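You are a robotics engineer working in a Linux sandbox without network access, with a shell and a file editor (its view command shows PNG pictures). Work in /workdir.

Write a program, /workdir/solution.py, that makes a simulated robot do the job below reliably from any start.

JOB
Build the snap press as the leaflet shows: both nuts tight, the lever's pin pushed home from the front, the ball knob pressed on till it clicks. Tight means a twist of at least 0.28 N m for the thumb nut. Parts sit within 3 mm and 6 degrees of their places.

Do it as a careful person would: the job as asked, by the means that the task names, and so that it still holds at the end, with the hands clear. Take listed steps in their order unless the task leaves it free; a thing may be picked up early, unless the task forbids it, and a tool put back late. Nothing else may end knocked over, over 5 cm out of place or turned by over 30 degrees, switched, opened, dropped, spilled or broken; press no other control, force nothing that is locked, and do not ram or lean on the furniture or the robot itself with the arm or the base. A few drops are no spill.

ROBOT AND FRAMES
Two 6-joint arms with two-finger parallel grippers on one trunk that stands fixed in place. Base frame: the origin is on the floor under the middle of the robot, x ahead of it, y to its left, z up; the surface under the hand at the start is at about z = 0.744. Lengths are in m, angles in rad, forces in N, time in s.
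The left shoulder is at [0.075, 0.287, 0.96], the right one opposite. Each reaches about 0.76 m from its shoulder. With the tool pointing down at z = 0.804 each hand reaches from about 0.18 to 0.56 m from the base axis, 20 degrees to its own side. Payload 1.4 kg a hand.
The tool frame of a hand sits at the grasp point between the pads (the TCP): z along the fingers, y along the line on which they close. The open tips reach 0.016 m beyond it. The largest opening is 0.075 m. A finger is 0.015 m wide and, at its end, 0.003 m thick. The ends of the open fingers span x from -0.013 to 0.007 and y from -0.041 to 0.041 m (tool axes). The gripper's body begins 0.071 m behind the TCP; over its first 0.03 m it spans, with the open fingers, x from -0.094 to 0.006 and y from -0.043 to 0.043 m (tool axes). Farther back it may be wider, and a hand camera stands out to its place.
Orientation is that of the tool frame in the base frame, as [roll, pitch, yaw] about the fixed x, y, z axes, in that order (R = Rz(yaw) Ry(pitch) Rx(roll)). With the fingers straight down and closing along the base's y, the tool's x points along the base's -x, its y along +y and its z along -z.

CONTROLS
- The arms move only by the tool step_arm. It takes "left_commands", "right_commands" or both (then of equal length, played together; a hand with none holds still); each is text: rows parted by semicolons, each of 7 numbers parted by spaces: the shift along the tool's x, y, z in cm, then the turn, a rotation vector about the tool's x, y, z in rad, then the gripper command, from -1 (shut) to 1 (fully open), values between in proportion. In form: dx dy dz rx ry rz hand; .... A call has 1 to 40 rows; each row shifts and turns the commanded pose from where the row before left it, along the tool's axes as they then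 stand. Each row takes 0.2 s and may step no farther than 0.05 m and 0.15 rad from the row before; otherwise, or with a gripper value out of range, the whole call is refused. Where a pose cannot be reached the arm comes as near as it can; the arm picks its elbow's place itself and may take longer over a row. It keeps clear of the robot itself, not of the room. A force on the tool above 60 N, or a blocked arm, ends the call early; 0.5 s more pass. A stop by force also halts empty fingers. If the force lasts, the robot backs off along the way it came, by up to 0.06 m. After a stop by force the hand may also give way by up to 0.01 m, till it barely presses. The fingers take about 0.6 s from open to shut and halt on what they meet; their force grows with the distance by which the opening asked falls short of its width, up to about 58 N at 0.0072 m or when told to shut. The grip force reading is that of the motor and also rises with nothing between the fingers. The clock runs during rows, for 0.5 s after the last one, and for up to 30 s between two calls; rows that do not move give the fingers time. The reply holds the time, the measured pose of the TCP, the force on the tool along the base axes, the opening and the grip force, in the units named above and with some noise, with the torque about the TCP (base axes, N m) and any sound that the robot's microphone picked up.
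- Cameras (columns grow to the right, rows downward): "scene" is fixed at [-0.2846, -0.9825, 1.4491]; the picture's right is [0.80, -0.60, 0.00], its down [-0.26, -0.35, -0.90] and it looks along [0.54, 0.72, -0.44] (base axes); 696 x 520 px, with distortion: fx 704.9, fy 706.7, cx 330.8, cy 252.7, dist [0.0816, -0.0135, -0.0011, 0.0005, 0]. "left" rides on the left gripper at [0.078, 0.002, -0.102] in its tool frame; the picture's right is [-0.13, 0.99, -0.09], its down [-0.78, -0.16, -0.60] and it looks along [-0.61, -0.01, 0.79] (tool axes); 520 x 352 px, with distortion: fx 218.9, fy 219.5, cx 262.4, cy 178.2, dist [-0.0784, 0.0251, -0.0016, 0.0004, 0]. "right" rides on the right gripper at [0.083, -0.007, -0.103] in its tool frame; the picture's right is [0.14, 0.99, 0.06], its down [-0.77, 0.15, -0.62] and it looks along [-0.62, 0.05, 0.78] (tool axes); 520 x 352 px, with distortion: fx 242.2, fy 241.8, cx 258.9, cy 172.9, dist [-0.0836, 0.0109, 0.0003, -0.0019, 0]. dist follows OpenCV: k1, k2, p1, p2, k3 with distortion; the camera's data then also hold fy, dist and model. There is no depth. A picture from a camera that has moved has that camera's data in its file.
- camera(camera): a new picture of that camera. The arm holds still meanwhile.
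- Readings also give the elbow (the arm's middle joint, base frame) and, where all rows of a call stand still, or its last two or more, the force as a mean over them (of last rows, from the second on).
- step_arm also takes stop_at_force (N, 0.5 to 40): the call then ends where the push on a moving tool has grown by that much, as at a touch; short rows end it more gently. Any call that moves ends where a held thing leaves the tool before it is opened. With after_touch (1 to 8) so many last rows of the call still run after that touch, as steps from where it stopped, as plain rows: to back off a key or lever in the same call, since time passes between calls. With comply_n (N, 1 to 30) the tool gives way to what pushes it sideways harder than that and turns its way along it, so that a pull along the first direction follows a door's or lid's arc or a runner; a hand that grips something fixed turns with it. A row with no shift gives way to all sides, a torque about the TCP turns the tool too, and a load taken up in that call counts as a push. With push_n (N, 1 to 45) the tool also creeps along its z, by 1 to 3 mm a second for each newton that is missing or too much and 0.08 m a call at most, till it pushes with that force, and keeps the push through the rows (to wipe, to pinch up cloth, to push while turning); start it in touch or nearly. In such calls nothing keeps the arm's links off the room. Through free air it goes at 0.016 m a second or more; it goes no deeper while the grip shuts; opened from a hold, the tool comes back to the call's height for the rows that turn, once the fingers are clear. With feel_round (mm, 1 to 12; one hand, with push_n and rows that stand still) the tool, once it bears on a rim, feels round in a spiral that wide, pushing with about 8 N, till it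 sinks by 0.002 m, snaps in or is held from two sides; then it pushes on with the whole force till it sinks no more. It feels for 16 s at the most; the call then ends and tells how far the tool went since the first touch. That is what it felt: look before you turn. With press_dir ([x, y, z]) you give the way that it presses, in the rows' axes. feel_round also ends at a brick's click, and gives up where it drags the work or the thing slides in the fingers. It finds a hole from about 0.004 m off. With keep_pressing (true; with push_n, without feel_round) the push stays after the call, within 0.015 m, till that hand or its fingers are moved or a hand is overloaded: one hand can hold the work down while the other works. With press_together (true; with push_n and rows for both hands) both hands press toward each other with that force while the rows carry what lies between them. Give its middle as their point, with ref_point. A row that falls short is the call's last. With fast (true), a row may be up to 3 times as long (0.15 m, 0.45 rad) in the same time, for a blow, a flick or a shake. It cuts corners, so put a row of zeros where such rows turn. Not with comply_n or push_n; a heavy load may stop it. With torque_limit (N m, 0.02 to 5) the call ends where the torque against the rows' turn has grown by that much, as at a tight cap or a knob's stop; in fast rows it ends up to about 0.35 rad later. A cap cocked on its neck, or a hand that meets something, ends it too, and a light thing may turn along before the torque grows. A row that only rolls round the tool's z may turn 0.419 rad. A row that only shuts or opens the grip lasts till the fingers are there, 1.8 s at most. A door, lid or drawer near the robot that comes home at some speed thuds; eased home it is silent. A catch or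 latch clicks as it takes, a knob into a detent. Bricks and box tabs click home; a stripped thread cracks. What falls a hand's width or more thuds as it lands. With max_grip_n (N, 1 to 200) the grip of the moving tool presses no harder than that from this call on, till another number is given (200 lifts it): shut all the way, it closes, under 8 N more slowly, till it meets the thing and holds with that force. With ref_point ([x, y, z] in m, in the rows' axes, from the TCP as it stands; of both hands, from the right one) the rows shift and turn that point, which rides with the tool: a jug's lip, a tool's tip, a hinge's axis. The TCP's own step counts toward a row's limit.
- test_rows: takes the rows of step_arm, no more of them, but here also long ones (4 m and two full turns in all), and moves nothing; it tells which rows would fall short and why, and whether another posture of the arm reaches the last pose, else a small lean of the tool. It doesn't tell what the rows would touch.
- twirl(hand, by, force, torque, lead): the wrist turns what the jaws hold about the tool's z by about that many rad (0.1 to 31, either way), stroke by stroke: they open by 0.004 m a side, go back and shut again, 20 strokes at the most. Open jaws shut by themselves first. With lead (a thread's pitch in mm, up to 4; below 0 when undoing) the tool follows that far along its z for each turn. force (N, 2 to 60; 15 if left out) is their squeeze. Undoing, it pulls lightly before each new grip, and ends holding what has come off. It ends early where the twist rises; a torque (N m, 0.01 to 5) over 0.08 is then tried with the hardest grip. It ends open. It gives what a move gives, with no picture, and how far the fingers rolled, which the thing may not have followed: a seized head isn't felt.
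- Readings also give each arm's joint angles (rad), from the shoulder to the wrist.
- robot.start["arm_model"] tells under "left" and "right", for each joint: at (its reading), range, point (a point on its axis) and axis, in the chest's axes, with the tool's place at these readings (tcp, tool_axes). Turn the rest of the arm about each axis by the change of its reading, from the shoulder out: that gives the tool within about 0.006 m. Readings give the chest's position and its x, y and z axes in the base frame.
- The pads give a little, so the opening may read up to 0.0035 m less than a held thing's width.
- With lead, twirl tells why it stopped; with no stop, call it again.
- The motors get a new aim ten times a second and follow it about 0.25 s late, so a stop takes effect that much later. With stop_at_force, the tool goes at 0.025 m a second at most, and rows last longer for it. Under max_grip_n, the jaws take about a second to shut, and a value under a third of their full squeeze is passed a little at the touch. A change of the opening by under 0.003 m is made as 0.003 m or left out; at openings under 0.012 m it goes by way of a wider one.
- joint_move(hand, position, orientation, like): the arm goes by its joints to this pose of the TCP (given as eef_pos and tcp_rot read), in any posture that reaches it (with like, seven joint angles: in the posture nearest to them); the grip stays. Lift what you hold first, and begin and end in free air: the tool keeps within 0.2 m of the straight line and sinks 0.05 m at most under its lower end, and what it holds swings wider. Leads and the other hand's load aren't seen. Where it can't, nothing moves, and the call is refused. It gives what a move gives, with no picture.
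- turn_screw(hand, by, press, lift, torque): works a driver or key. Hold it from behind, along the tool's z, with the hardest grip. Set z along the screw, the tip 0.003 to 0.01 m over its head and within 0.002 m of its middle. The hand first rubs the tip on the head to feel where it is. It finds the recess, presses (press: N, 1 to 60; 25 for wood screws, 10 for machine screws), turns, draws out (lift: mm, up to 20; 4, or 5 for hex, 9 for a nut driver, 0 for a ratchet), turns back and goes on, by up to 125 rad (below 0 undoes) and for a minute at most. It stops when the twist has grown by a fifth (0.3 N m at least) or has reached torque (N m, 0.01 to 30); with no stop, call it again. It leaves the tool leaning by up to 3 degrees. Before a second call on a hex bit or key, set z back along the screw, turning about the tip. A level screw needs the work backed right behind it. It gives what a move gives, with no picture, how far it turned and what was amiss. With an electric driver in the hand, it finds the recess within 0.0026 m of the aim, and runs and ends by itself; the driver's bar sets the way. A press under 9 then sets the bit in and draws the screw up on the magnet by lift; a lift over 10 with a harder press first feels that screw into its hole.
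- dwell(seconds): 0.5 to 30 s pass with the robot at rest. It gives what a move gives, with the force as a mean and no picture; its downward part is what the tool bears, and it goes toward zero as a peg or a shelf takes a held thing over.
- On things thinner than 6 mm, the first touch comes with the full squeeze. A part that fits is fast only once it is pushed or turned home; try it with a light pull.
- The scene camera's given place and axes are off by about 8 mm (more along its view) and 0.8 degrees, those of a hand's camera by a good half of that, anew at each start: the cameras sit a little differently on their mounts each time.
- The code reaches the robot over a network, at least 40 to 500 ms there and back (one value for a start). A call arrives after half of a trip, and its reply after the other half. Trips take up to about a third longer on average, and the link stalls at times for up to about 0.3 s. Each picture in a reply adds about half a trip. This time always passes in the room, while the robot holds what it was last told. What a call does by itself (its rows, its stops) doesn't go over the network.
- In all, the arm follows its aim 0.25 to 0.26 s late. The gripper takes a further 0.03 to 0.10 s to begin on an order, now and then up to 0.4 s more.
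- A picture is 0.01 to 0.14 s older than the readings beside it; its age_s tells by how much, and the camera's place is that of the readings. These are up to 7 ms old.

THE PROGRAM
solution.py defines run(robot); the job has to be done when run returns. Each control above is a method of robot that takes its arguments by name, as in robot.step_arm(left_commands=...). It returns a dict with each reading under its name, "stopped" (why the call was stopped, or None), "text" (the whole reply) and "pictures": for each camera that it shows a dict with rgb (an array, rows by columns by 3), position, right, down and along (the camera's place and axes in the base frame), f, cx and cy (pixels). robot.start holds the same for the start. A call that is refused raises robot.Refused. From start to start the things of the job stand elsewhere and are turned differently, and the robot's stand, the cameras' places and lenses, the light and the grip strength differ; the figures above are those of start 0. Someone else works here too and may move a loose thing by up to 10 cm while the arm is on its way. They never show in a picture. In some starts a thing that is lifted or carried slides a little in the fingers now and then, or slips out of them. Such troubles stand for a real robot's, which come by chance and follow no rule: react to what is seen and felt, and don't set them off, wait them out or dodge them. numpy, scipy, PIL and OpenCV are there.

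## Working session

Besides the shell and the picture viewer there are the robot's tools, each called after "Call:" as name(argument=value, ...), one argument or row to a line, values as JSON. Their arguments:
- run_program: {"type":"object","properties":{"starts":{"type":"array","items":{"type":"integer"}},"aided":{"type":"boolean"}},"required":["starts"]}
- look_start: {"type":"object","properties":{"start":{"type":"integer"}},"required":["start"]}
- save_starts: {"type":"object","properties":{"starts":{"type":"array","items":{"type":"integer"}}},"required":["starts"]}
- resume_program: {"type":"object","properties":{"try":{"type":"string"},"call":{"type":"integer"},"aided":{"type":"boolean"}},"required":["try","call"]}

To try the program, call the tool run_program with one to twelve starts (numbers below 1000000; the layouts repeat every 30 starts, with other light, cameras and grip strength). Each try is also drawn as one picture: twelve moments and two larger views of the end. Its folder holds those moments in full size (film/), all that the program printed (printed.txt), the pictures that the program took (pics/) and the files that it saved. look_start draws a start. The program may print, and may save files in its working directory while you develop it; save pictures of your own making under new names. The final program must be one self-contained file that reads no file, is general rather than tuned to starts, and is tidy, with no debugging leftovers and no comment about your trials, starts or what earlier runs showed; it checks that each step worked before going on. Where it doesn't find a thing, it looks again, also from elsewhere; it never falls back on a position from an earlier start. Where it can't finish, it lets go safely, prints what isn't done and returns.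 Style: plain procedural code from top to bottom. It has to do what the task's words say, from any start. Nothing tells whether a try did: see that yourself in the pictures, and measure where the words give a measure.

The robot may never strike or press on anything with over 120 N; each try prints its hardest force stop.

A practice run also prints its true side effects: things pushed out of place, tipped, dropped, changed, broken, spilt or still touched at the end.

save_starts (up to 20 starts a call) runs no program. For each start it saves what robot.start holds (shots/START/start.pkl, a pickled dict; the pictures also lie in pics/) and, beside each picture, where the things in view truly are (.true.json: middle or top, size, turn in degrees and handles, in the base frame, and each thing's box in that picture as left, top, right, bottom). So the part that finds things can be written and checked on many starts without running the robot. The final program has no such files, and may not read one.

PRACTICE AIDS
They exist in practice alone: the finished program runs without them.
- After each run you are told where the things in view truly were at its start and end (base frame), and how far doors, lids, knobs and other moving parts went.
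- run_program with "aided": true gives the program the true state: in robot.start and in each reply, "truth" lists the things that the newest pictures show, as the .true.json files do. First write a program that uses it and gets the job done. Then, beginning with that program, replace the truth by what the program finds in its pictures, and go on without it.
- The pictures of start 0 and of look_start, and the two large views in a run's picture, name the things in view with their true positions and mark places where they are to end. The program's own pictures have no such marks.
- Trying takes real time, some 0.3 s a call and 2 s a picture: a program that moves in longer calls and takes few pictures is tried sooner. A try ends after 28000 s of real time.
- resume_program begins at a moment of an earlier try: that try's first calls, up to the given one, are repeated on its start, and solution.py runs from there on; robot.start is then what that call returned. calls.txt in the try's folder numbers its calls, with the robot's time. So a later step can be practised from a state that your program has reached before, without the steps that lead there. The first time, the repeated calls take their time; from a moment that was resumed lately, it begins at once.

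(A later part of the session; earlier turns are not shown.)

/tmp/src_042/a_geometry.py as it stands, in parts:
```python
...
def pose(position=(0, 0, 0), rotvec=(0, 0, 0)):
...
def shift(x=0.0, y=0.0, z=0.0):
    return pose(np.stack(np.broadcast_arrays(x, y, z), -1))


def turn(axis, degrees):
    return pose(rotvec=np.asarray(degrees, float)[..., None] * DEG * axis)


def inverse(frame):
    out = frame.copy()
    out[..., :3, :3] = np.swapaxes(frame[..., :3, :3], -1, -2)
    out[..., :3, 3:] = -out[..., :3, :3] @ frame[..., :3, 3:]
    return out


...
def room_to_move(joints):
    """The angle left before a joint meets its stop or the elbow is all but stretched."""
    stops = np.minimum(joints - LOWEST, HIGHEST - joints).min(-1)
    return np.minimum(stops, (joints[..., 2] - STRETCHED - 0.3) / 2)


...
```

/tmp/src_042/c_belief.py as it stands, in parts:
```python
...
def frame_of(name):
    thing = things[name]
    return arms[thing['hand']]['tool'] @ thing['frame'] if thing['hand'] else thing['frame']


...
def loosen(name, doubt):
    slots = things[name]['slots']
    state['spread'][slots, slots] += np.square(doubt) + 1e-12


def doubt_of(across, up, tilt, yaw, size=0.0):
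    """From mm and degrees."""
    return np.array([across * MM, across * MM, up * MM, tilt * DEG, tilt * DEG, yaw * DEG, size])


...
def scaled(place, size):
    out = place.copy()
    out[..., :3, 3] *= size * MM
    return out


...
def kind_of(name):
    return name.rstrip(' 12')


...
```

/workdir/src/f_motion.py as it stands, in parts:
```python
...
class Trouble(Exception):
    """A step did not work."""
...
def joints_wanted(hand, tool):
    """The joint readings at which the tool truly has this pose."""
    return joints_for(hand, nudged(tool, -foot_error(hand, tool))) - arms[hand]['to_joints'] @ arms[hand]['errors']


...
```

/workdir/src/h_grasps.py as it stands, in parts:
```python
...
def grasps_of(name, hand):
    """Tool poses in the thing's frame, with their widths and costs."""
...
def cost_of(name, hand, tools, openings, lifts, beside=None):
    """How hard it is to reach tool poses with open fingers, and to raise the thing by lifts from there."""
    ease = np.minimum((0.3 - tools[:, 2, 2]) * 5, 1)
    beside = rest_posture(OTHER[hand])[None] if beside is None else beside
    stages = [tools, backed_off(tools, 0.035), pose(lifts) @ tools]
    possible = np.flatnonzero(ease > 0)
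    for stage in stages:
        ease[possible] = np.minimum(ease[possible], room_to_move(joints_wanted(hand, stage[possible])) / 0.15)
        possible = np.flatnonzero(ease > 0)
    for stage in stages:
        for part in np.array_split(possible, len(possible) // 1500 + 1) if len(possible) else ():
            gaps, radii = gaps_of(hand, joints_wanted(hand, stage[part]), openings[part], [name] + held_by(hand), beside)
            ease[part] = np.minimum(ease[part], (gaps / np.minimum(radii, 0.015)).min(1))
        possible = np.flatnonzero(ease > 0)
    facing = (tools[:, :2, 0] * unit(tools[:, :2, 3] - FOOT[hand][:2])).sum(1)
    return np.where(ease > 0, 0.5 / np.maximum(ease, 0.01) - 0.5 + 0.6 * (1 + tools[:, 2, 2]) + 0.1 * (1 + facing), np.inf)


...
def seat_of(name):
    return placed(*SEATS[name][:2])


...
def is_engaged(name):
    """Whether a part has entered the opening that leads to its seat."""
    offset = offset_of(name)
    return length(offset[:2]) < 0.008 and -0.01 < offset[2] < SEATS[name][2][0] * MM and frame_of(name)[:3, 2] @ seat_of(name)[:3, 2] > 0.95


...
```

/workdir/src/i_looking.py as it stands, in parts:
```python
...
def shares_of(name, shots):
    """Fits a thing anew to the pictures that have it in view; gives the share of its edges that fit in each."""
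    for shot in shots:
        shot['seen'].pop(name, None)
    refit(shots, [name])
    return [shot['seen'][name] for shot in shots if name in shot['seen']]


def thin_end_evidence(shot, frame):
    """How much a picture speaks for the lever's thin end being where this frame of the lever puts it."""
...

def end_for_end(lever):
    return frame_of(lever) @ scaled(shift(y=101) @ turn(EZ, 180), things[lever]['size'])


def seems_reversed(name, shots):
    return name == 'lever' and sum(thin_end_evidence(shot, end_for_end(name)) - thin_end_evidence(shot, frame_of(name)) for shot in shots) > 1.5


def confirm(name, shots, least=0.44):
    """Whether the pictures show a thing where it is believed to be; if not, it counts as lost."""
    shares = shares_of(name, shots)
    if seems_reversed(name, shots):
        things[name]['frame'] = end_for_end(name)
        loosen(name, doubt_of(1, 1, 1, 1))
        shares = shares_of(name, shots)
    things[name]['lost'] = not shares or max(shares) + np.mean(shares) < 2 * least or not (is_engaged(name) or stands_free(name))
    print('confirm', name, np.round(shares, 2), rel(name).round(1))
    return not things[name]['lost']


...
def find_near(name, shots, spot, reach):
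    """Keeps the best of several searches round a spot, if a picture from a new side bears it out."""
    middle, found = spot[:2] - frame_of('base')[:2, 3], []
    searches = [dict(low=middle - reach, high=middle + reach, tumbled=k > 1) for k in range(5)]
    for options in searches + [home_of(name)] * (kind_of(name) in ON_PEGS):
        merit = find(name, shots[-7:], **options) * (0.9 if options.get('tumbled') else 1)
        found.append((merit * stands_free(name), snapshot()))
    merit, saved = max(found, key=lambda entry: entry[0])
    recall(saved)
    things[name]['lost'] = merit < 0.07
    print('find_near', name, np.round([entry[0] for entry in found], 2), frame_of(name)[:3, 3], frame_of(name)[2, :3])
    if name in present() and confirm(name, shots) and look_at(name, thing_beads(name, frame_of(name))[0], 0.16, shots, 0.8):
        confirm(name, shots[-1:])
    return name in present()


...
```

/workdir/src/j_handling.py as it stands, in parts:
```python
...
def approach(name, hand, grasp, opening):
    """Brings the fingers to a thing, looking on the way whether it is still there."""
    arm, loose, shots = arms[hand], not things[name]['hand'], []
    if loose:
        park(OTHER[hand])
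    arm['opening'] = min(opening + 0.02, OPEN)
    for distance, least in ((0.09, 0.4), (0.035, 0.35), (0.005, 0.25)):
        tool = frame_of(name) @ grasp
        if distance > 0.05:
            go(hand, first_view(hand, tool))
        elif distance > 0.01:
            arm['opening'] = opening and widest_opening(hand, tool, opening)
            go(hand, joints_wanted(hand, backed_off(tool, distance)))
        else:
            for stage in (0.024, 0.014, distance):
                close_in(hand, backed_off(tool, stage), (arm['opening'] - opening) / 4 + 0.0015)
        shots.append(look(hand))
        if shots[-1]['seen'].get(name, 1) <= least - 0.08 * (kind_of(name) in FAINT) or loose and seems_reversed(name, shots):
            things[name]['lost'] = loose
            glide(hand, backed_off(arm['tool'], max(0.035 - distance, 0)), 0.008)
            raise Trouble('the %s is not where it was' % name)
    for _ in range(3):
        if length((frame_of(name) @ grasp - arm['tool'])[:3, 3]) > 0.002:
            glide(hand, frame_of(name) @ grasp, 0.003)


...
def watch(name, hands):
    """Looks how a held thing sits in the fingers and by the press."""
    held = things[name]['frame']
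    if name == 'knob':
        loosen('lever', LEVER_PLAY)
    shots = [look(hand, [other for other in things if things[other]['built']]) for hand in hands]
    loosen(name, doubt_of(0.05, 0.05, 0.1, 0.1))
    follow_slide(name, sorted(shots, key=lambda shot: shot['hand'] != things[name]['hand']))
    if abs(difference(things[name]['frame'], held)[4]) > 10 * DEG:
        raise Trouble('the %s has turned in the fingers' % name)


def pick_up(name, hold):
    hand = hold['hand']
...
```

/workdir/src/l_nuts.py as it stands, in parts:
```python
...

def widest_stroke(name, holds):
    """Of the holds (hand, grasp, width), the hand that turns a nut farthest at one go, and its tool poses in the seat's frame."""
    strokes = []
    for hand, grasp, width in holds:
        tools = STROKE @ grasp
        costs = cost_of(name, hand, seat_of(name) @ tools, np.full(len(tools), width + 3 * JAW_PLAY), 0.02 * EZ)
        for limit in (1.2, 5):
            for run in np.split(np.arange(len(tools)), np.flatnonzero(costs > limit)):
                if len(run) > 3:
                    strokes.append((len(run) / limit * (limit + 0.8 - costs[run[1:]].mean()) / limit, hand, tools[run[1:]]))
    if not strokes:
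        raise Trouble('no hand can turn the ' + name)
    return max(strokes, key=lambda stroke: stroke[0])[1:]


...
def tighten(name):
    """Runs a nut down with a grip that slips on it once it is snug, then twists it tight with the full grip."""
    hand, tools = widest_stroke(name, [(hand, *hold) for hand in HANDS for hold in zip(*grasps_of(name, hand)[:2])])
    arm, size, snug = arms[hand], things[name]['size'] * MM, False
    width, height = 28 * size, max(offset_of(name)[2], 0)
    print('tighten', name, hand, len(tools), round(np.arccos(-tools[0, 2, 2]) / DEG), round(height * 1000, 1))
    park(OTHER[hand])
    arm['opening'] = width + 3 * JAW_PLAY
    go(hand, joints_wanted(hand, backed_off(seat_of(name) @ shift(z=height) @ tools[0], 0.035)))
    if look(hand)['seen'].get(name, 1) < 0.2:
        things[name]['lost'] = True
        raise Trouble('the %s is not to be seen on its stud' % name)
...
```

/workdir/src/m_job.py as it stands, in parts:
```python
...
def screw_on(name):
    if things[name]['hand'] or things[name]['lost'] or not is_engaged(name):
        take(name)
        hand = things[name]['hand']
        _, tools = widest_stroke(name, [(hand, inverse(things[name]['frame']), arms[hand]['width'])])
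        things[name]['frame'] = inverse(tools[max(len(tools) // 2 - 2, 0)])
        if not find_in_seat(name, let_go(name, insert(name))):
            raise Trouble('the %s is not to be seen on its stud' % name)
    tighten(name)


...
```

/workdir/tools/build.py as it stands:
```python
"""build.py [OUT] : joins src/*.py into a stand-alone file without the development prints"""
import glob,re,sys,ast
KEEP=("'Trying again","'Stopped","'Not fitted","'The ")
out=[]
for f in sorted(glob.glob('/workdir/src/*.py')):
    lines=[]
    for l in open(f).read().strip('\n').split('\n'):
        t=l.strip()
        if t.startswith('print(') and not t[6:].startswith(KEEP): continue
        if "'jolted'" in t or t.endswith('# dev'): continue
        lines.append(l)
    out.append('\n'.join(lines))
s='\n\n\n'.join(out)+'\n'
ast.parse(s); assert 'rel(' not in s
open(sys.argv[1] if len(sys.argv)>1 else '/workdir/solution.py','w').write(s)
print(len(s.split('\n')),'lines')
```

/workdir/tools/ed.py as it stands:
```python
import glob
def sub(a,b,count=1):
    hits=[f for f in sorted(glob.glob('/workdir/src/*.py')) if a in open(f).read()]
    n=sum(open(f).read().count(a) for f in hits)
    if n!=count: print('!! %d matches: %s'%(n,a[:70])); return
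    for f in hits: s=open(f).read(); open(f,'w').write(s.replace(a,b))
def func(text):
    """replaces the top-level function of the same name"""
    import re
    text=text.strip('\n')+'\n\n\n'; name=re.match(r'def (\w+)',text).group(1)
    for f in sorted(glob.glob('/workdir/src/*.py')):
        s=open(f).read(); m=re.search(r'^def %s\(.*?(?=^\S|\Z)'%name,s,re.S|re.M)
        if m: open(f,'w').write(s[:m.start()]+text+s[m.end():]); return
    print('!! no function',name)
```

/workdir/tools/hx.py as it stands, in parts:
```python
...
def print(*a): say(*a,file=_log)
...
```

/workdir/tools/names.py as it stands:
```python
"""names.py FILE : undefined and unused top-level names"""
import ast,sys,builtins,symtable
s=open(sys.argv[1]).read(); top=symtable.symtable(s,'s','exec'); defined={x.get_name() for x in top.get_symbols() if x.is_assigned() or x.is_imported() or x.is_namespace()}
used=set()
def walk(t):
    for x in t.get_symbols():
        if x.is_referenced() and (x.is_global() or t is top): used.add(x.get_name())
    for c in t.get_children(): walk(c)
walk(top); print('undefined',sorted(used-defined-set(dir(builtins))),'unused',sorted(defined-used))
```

```bash
cd /workdir/tools; python - <<'E'
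from ed import *
import re
sub('''def end_for_end(lever):
    return frame_of(lever) @ scaled(shift(y=101) @ turn(EZ, 180), things[lever]['size'])


def seems_reversed(name, shots):
    return name == 'lever' and sum(thin_end_evidence(shot, end_for_end(name)) - thin_end_evidence(shot, frame_of(name)) for shot in shots) > 1.5
''','''def turn_if_reversed(name, shots):
    """Takes the lever to lie end for end from now on, if the pictures clearly speak for that; tells whether they do."""
    if name != 'lever':
        return False
    ends = np.arange(98, 153, 3)
    ways = [pose(), *scaled(shift(y=ends) @ turn(EZ, 180), things[name]['size'])]
    margins = np.r_[0, np.where(ends == 101, 2, 2.1 * np.sqrt(len(shots)))]
    best = np.argmax([sum(thin_end_evidence(shot, frame_of(name) @ way) for shot in shots) for way in ways] - margins)
    if best:
        print('reversed', ends[best - 1])
        things[name]['frame'] = things[name]['frame'] @ ways[best]
        loosen(name, doubt_of(2, 1, 1, 1))
        shares_of(name, shots)
    return best > 0
''')
sub('''    shares = shares_of(name, shots)
    if seems_reversed(name, shots):
        things[name]['frame'] = end_for_end(name)
        loosen(name, doubt_of(1, 1, 1, 1))
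        shares = shares_of(name, shots)
''','''    shares = shares_of(name, shots)
    if turn_if_reversed(name, shots):
        shares = shares_of(name, shots)
''')
sub('''        if shots[-1]['seen'].get(name, 1) <= least - 0.08 * (kind_of(name) in FAINT) or loose and seems_reversed(name, shots):
            things[name]['lost'] = loose
''','''        missing = shots[-1]['seen'].get(name, 1) <= least - 0.08 * (kind_of(name) in FAINT)
        if missing or loose and turn_if_reversed(name, shots):
            things[name]['lost'] = loose and (missing or not confirm(name, shots))
''')
sub('''        raise Trouble('the %s has turned in the fingers' % name)
''','''        raise Trouble('the %s has turned in the fingers' % name)
    if not is_engaged(name) and turn_if_reversed(name, shots):
        raise Trouble('the %s lies the other way round' % name)
''')
sub('''    searches = [dict(low=middle - reach, high=middle + reach, tumbled=k > 1) for k in range(5)]
''','''    searches = [dict(low=middle - half, high=middle + half, tumbled=k > 1) for k, half in enumerate([reach] * 5 + [0.02])]
''')
sub("room_to_move(joints_wanted(hand, stage[possible])) / 0.15)","room_to_move(joints_wanted(hand, stage[possible])) / 0.2)")
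sub('''def widest_stroke(name, holds):
    """Of the holds (hand, grasp, width), the hand that turns a nut farthest at one go, and its tool poses in the seat's frame."""
    strokes = []
    for hand, grasp, width in holds:
        tools = STROKE @ grasp
        costs = cost_of(name, hand, seat_of(name) @ tools, np.full(len(tools), width + 3 * JAW_PLAY), 0.02 * EZ)
        for limit in (1.2, 5):
            for run in np.split(np.arange(len(tools)), np.flatnonzero(costs > limit)):
                if len(run) > 3:
                    strokes.append((len(run) / limit * (limit + 0.8 - costs[run[1:]].mean()) / limit, hand, tools[run[1:]]))
''','''def stroke_costs(name, hand, grasp, width):
    return cost_of(name, hand, seat_of(name) @ STROKE @ grasp, np.full(len(STROKE), width + 3 * JAW_PLAY), 0.02 * EZ)


def widest_stroke(name):
    """The hand that turns a nut farthest at one go, and its tool poses in the seat's frame."""
    strokes = []
    for hand, grasp, width in [(hand, *hold) for hand in HANDS for hold in zip(*grasps_of(name, hand)[:2])]:
        costs = stroke_costs(name, hand, grasp, width)
        for limit in (1.2, 5):
            for run in np.split(np.arange(len(STROKE)), np.flatnonzero(costs > limit)):
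                if len(run) > 3:
                    strokes.append((len(run) / limit * (limit + 0.8 - costs[run[1:]].mean()) / limit, hand, STROKE[run[1:]] @ grasp))
''')
sub("    hand, tools = widest_stroke(name, [(hand, *hold) for hand in HANDS for hold in zip(*grasps_of(name, hand)[:2])])\n","    hand, tools = widest_stroke(name)\n")
sub('''        hand = things[name]['hand']
        _, tools = widest_stroke(name, [(hand, inverse(things[name]['frame']), arms[hand]['width'])])
        things[name]['frame'] = inverse(tools[max(len(tools) // 2 - 2, 0)])
''','''        hand, grasp = things[name]['hand'], inverse(things[name]['frame'])
        costs = np.convolve(np.minimum(stroke_costs(name, hand, grasp, arms[hand]['width']), 50), (1, 2, 4, 4, 3, 3, 3, 1, 1)[::-1], 'valid')
        things[name]['frame'] = inverse(STROKE[costs.argmin() + 2] @ grasp)
''')
E
cat resume.sh; cat driver.py; cat mc.py
```

```text
#!/bin/bash
# resume.sh RUN CALL FROM TO : writes a dev solution.py that goes on from a checkpoint with STEPS[FROM:TO]
cat > /workdir/solution.py <<F
import sys; sys.path.insert(0,'/workdir/tools')
from hx import *
def run(robot):
    restore(robot,'$1',$2); work($3,$4)
F
import sys; sys.path.insert(0,'/workdir/tools')
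from hx import *
def run(robot):
    begin(Rob(robot)); work(None,99)
"""Monte Carlo of dropped parts: how often no grasp is found"""
import os; os.environ['OMP_NUM_THREADS']='1'
from why import *
import lib; lib.print=lambda *a:None
ST={'die table':[pose()],'fence':[pose(),turn(EY,90)],'guide bar':[pose()],'head':[pose(),turn(EY,90)],'lever':[pose(),turn(EY,90)],'knob':[pose()],
    'lower die':[turn(EX,68),turn(EX,180)],'spring':[pose(),LYING],'nut':[pose(),LYING],'ram':[turn(EX,94)],'pin':[LYING]}
def world(i,name):
    load(i)
    for h in HANDS: put(h,PARKED[h]); arms[h]['opening']=0
    for n,t in things.items(): t.update(tried=[],fast=False,built=n=='base',lost=False)
    for n in list(SEATS)[:list(SEATS).index(name)-(name=='pin')]: things[n].update(frame=seat_of(n),built=True)
def dropped(seed,name,st):
    R=np.random.default_rng(seed); i=int(R.integers(30)); world(i,name); t=things[name]
    rest=turn(EZ,R.uniform(0,360))@ST[kind_of(name)][st]@pose(-t['shape']['middle']*MM); c,r=thing_beads(name,rest); z=-(c[:,2]).min(); R2=0
    while True:
        p=apply(inverse(frame_of('base'))@frame_of(name),t['shape']['middle'][None]*MM)[0,:2]*R.uniform(.1,1)+R.normal(size=2)*.03; d=unit(R.normal(size=2))
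        for k in range(25):
            F=frame_of('base')@shift(*(p+d*k*.002),z)@rest; c,r=thing_beads(name,F)
            ins=apply(F,t['shape']['inside']*t['size']*MM)
            if gaps_to_room(c,0*r,[name],floor=False).min()>0.0005 and gaps_to_room(ins,0,[name],floor=False).min()>0 and apply(inverse(frame_of('base')),c)[:,0].mean()>-.17 and in_the_open(c+[0,0,.004]).all(): t['frame']=F; return i,k
if __name__=='__main__':
    for name in sys.argv[2:]:
        for st in range(len(ST[kind_of(name)])):
            out=[]; t0=time.time()
            for seed in range(int(sys.argv[1])):
                i,k=dropped(seed,name,st); out.append('%.0f%s'%(choose_grasp(name)['cost'],'*'*(k>0)))
            print(name,st,' '.join(out),'%.0fs'%(time.time()-t0),flush=True)
```

```bash
cd /workdir; python tools/build.py /tmp/s.py && python tools/names.py /tmp/s.py; tools/resume.sh 043_start74 688 10 12
```

```text
2188 lines
undefined [] unused ['run', 'set_in']
```

Call:
resume_program(
  try="043_start74",
  call=688,
)

```text
start 74: the program ran to its end; ended at 1646 s after 152 calls; force stops 0; side effects: none; picture: runs/044_start74/film.png
truly, at the start (base frame, m): die table middle [0.59, 0.374, 0.747], turned 68.0 degrees; edge fence middle [0.581, -0.231, 0.753], turned 169.0 degrees; lower die middle [0.446, -0.085, 0.774], turned -128.0 degrees; return spring middle [0.356, -0.09, 0.787], turned -88.0 degrees; return spring middle [0.359, -0.198, 0.787], turned -88.0 degrees; guide bar middle [0.299, 0.4, 0.765], turned 72.0 degrees; ram middle [0.441, -0.197, 0.792], turned 59.0 degrees; press head middle [0.483, 0.446, 0.784], turned 136.0 degrees; press lever middle [0.379, 0.397, 0.766], turned -95.0 degrees; pivot pin middle [0.443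, -0.141, 0.768], turned 176.0 degrees; thumb nut middle [0.357, -0.144, 0.769], turned 91.0 degrees; thumb nut middle [0.36, -0.252, 0.769], turned 56.0 degrees; ball knob middle [0.274, -0.124, 0.755], turned 147.0 degrees; peg board middle [0.358, -0.171, 0.754], turned -88.0 degrees; pin rack middle [0.443, -0.141, 0.757], turned -93.0 degrees; tension disc middle [0.369, -0.378, 0.765], turned -109.0 degrees
truly, at the end (base frame, m): die table middle [0.398, 0.082, 0.764], turned -91.0 degrees; edge fence middle [0.436, 0.082, 0.77], turned -91.0 degrees; lower die middle [0.398, 0.083, 0.77], turned -87.0 degrees; return spring middle [0.397, 0.016, 0.782], turned -133.0 degrees; return spring middle [0.4, 0.15, 0.782], turned 154.0 degrees; guide bar middle [0.398, 0.082, 0.812], turned -91.0 degrees; ram middle [0.399, 0.082, 0.835], turned 82.0 degrees; press head middle [0.399, 0.083, 0.869], turned -91.0 degrees; press lever middle [0.4, 0.132, 0.884], turned 93.0 degrees; pivot pin middle [0.392, 0.06, 0.887], turned -91.0 degrees; thumb nut middle [0.399, 0.151, 0.86], turned 49.0 degrees; thumb nut middle [0.397, 0.015, 0.86], turned 121.0 degrees; ball knob middle [0.401, 0.208, 0.881], turned 4.0 degrees; tension disc middle [0.369, -0.378, 0.765], turned -109.0 degrees; cone spring middle [0.351, -0.429, 0.771], turned -109.0 degrees; felt washer middle [0.423, -0.397, 0.765], turned -109.0 degrees
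BUILT
394
```

```bash
cd /workdir; grep -v '^ *\[\|^#' runs/044_start74/log.txt | cut -c1-150 | grep -v '^[0-9]* *\(step\|camera\)' | head -70
```

```text
restored; differs [np.float64(0.2), np.float64(0.4)]
CHECKPOINT 688 10 pin t=1378
   look 691 l ba80 sp61 gu69 di81 fe78
   look 693 l ba52 he75 sp67 nu59 gu66 di63
find_near lever [0.23 0.23 0.25 0.25 0.21 0.19] [0.372 0.472 0.768] [-0.057 -0.002  0.998]
confirm lever [0.74 0.63] [ -26.8  407.9 -115.5    3.2    5.3 -179.1]
   look 695 l ba73 he52 sp56 pe68 ra79 nu64 pi54 gu56 di82 fe70
confirm lever [0.72] [ -26.4  405.8 -114.3    3.4    6.1 -179.1]
pick lever left 6.5 skew 0
   look 697 l le65
   look 699 l le71
   look 704 l le70
grip lever left w 9.6 9.3 s 0.963 [ 0.2 -0.6  0.3]
   look 710 l 
carry lever 1.1
   look 714 l he67 sp61 nu63 ra80 gu75 di80 fe73
   look 715 r he76 sp85 nu71 nu78 lo77 ra65 gu67 di79
   look 719 l he68 sp67 nu63 ra76 gu75 di81 fe67
   look 720 r he76 sp85 nu75 nu79 lo76 ra64 gu67 di81
entered lever 1
   look 729 l ba70 he70 sp57 nu54 gu66 di81 fe74
   look 730 r he75 sp85 nu70 nu77 lo78 ra63 gu69 di76
   place [-0.3  0.8 -0.2 -0.4  0.2  0.4]
pick pin right 1.5 skew 0
   look 732 r ba74 he63 sp60 pe65 ra83 nu48 lo58 ra17 pi83! gu71 di74
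   look 734 r ba68 sp58 pe65 ra84 nu76 pi77 gu68 fe82
   look 738 r ba66 sp70 pe70 ra81 pi72 gu82 fe76
grip pin right w 16.8 15.9 s 0.962 [-0.7  0.1 -1.1]
   look 743 r ba66 sp69 gu73 fe81
carry pin 0.7
   look 746 r ba76 he65 sp68 nu62 nu68 lo44 ra68 gu76 di71
   look 747 l ba75 sp57 nu46 gu67 di80 fe75
   look 751 r ba70 he61 nu55 nu76 gu77 di70
   look 752 l ba73 sp55 nu47 gu67 di79 fe74
entered pin 1
   look 781 l ba67 sp59 nu54 gu69 di79 fe76
   look 782 r ba66 he69 nu61 nu79 gu64 di87
   pressed [ 0.3 -1.1 -0.9  0.1 -0.3  0.3]
   look 786 r ba71 he67 pe84 ra83 nu63! nu79 gu76 le74 di88 kn81
   look 790 l ba70 he68 sp60 pe79 ra72 nu66 gu70 di81 fe71 kn86
confirm pin [0.65] [-0.2 -0.1  0.7 -0.2  3.4  0. ]
confirm lever [0.72 0.58] [ 0.3 -0.2 -0.6 -0.7 -0.7  0.4]
DONE lever [ 0.3 -0.2 -0.6 -0.7 -0.7  0.4]
DONE pin [-0.2 -0.   0.8 -0.2  3.4  0. ]
CHECKPOINT 790 11 knob t=1549
pick knob left 0.8 skew 0
   look 793 l pe81 ra78 kn77
   look 795 l pe81 ra82 kn68
   look 799 l pe76 ra85! kn74
grip knob left w 32.0 30.7 s 0.962 [-0.5  3.6 -1.3]
   look 803 l 
carry knob 0.3
   look 807 l ba75 he61 sp70 nu67 gu48 le63 di75
   look 808 r ba73 he72 sp68 sp77 nu67 nu76 lo69 ra62 pi62 gu77 le80 di74
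   look 812 l ba69 he67 sp60 nu69 gu53 le61 di66
   look 813 r ba73 he73 sp67 sp77 nu73 nu73 lo69 ra65 pi60 gu76 le80 di74
entered knob 1
   look 832 l he69 nu68 pi58 gu58 le63 di75
   look 833 r ba72 he75 sp68 sp77 nu77 nu79 lo71 ra63 pi73 gu77 le84 di75
   swing 0.5
   look 837 l he72 pe74 nu73 pi62 gu51 le61 di63
   look 838 r ba73 he74 sp68 sp75 pe83 ra83 nu75 nu77 lo72 ra58 pi76 gu76 le79 di74
confirm knob [0.83 0.87] [-0.1 -0.2  0.4  0.3 -1.   0. ]
DONE knob [-0.1 -0.2  0.4  0.3 -1.   0. ]
BUILT
CHECKPOINT 840 end t=1646
```

```bash
cd /workdir; cp tools/driver.py solution.py; rm -rf /tmp/src_045; cp -r src /tmp/src_045
```

```text
(no output)
```

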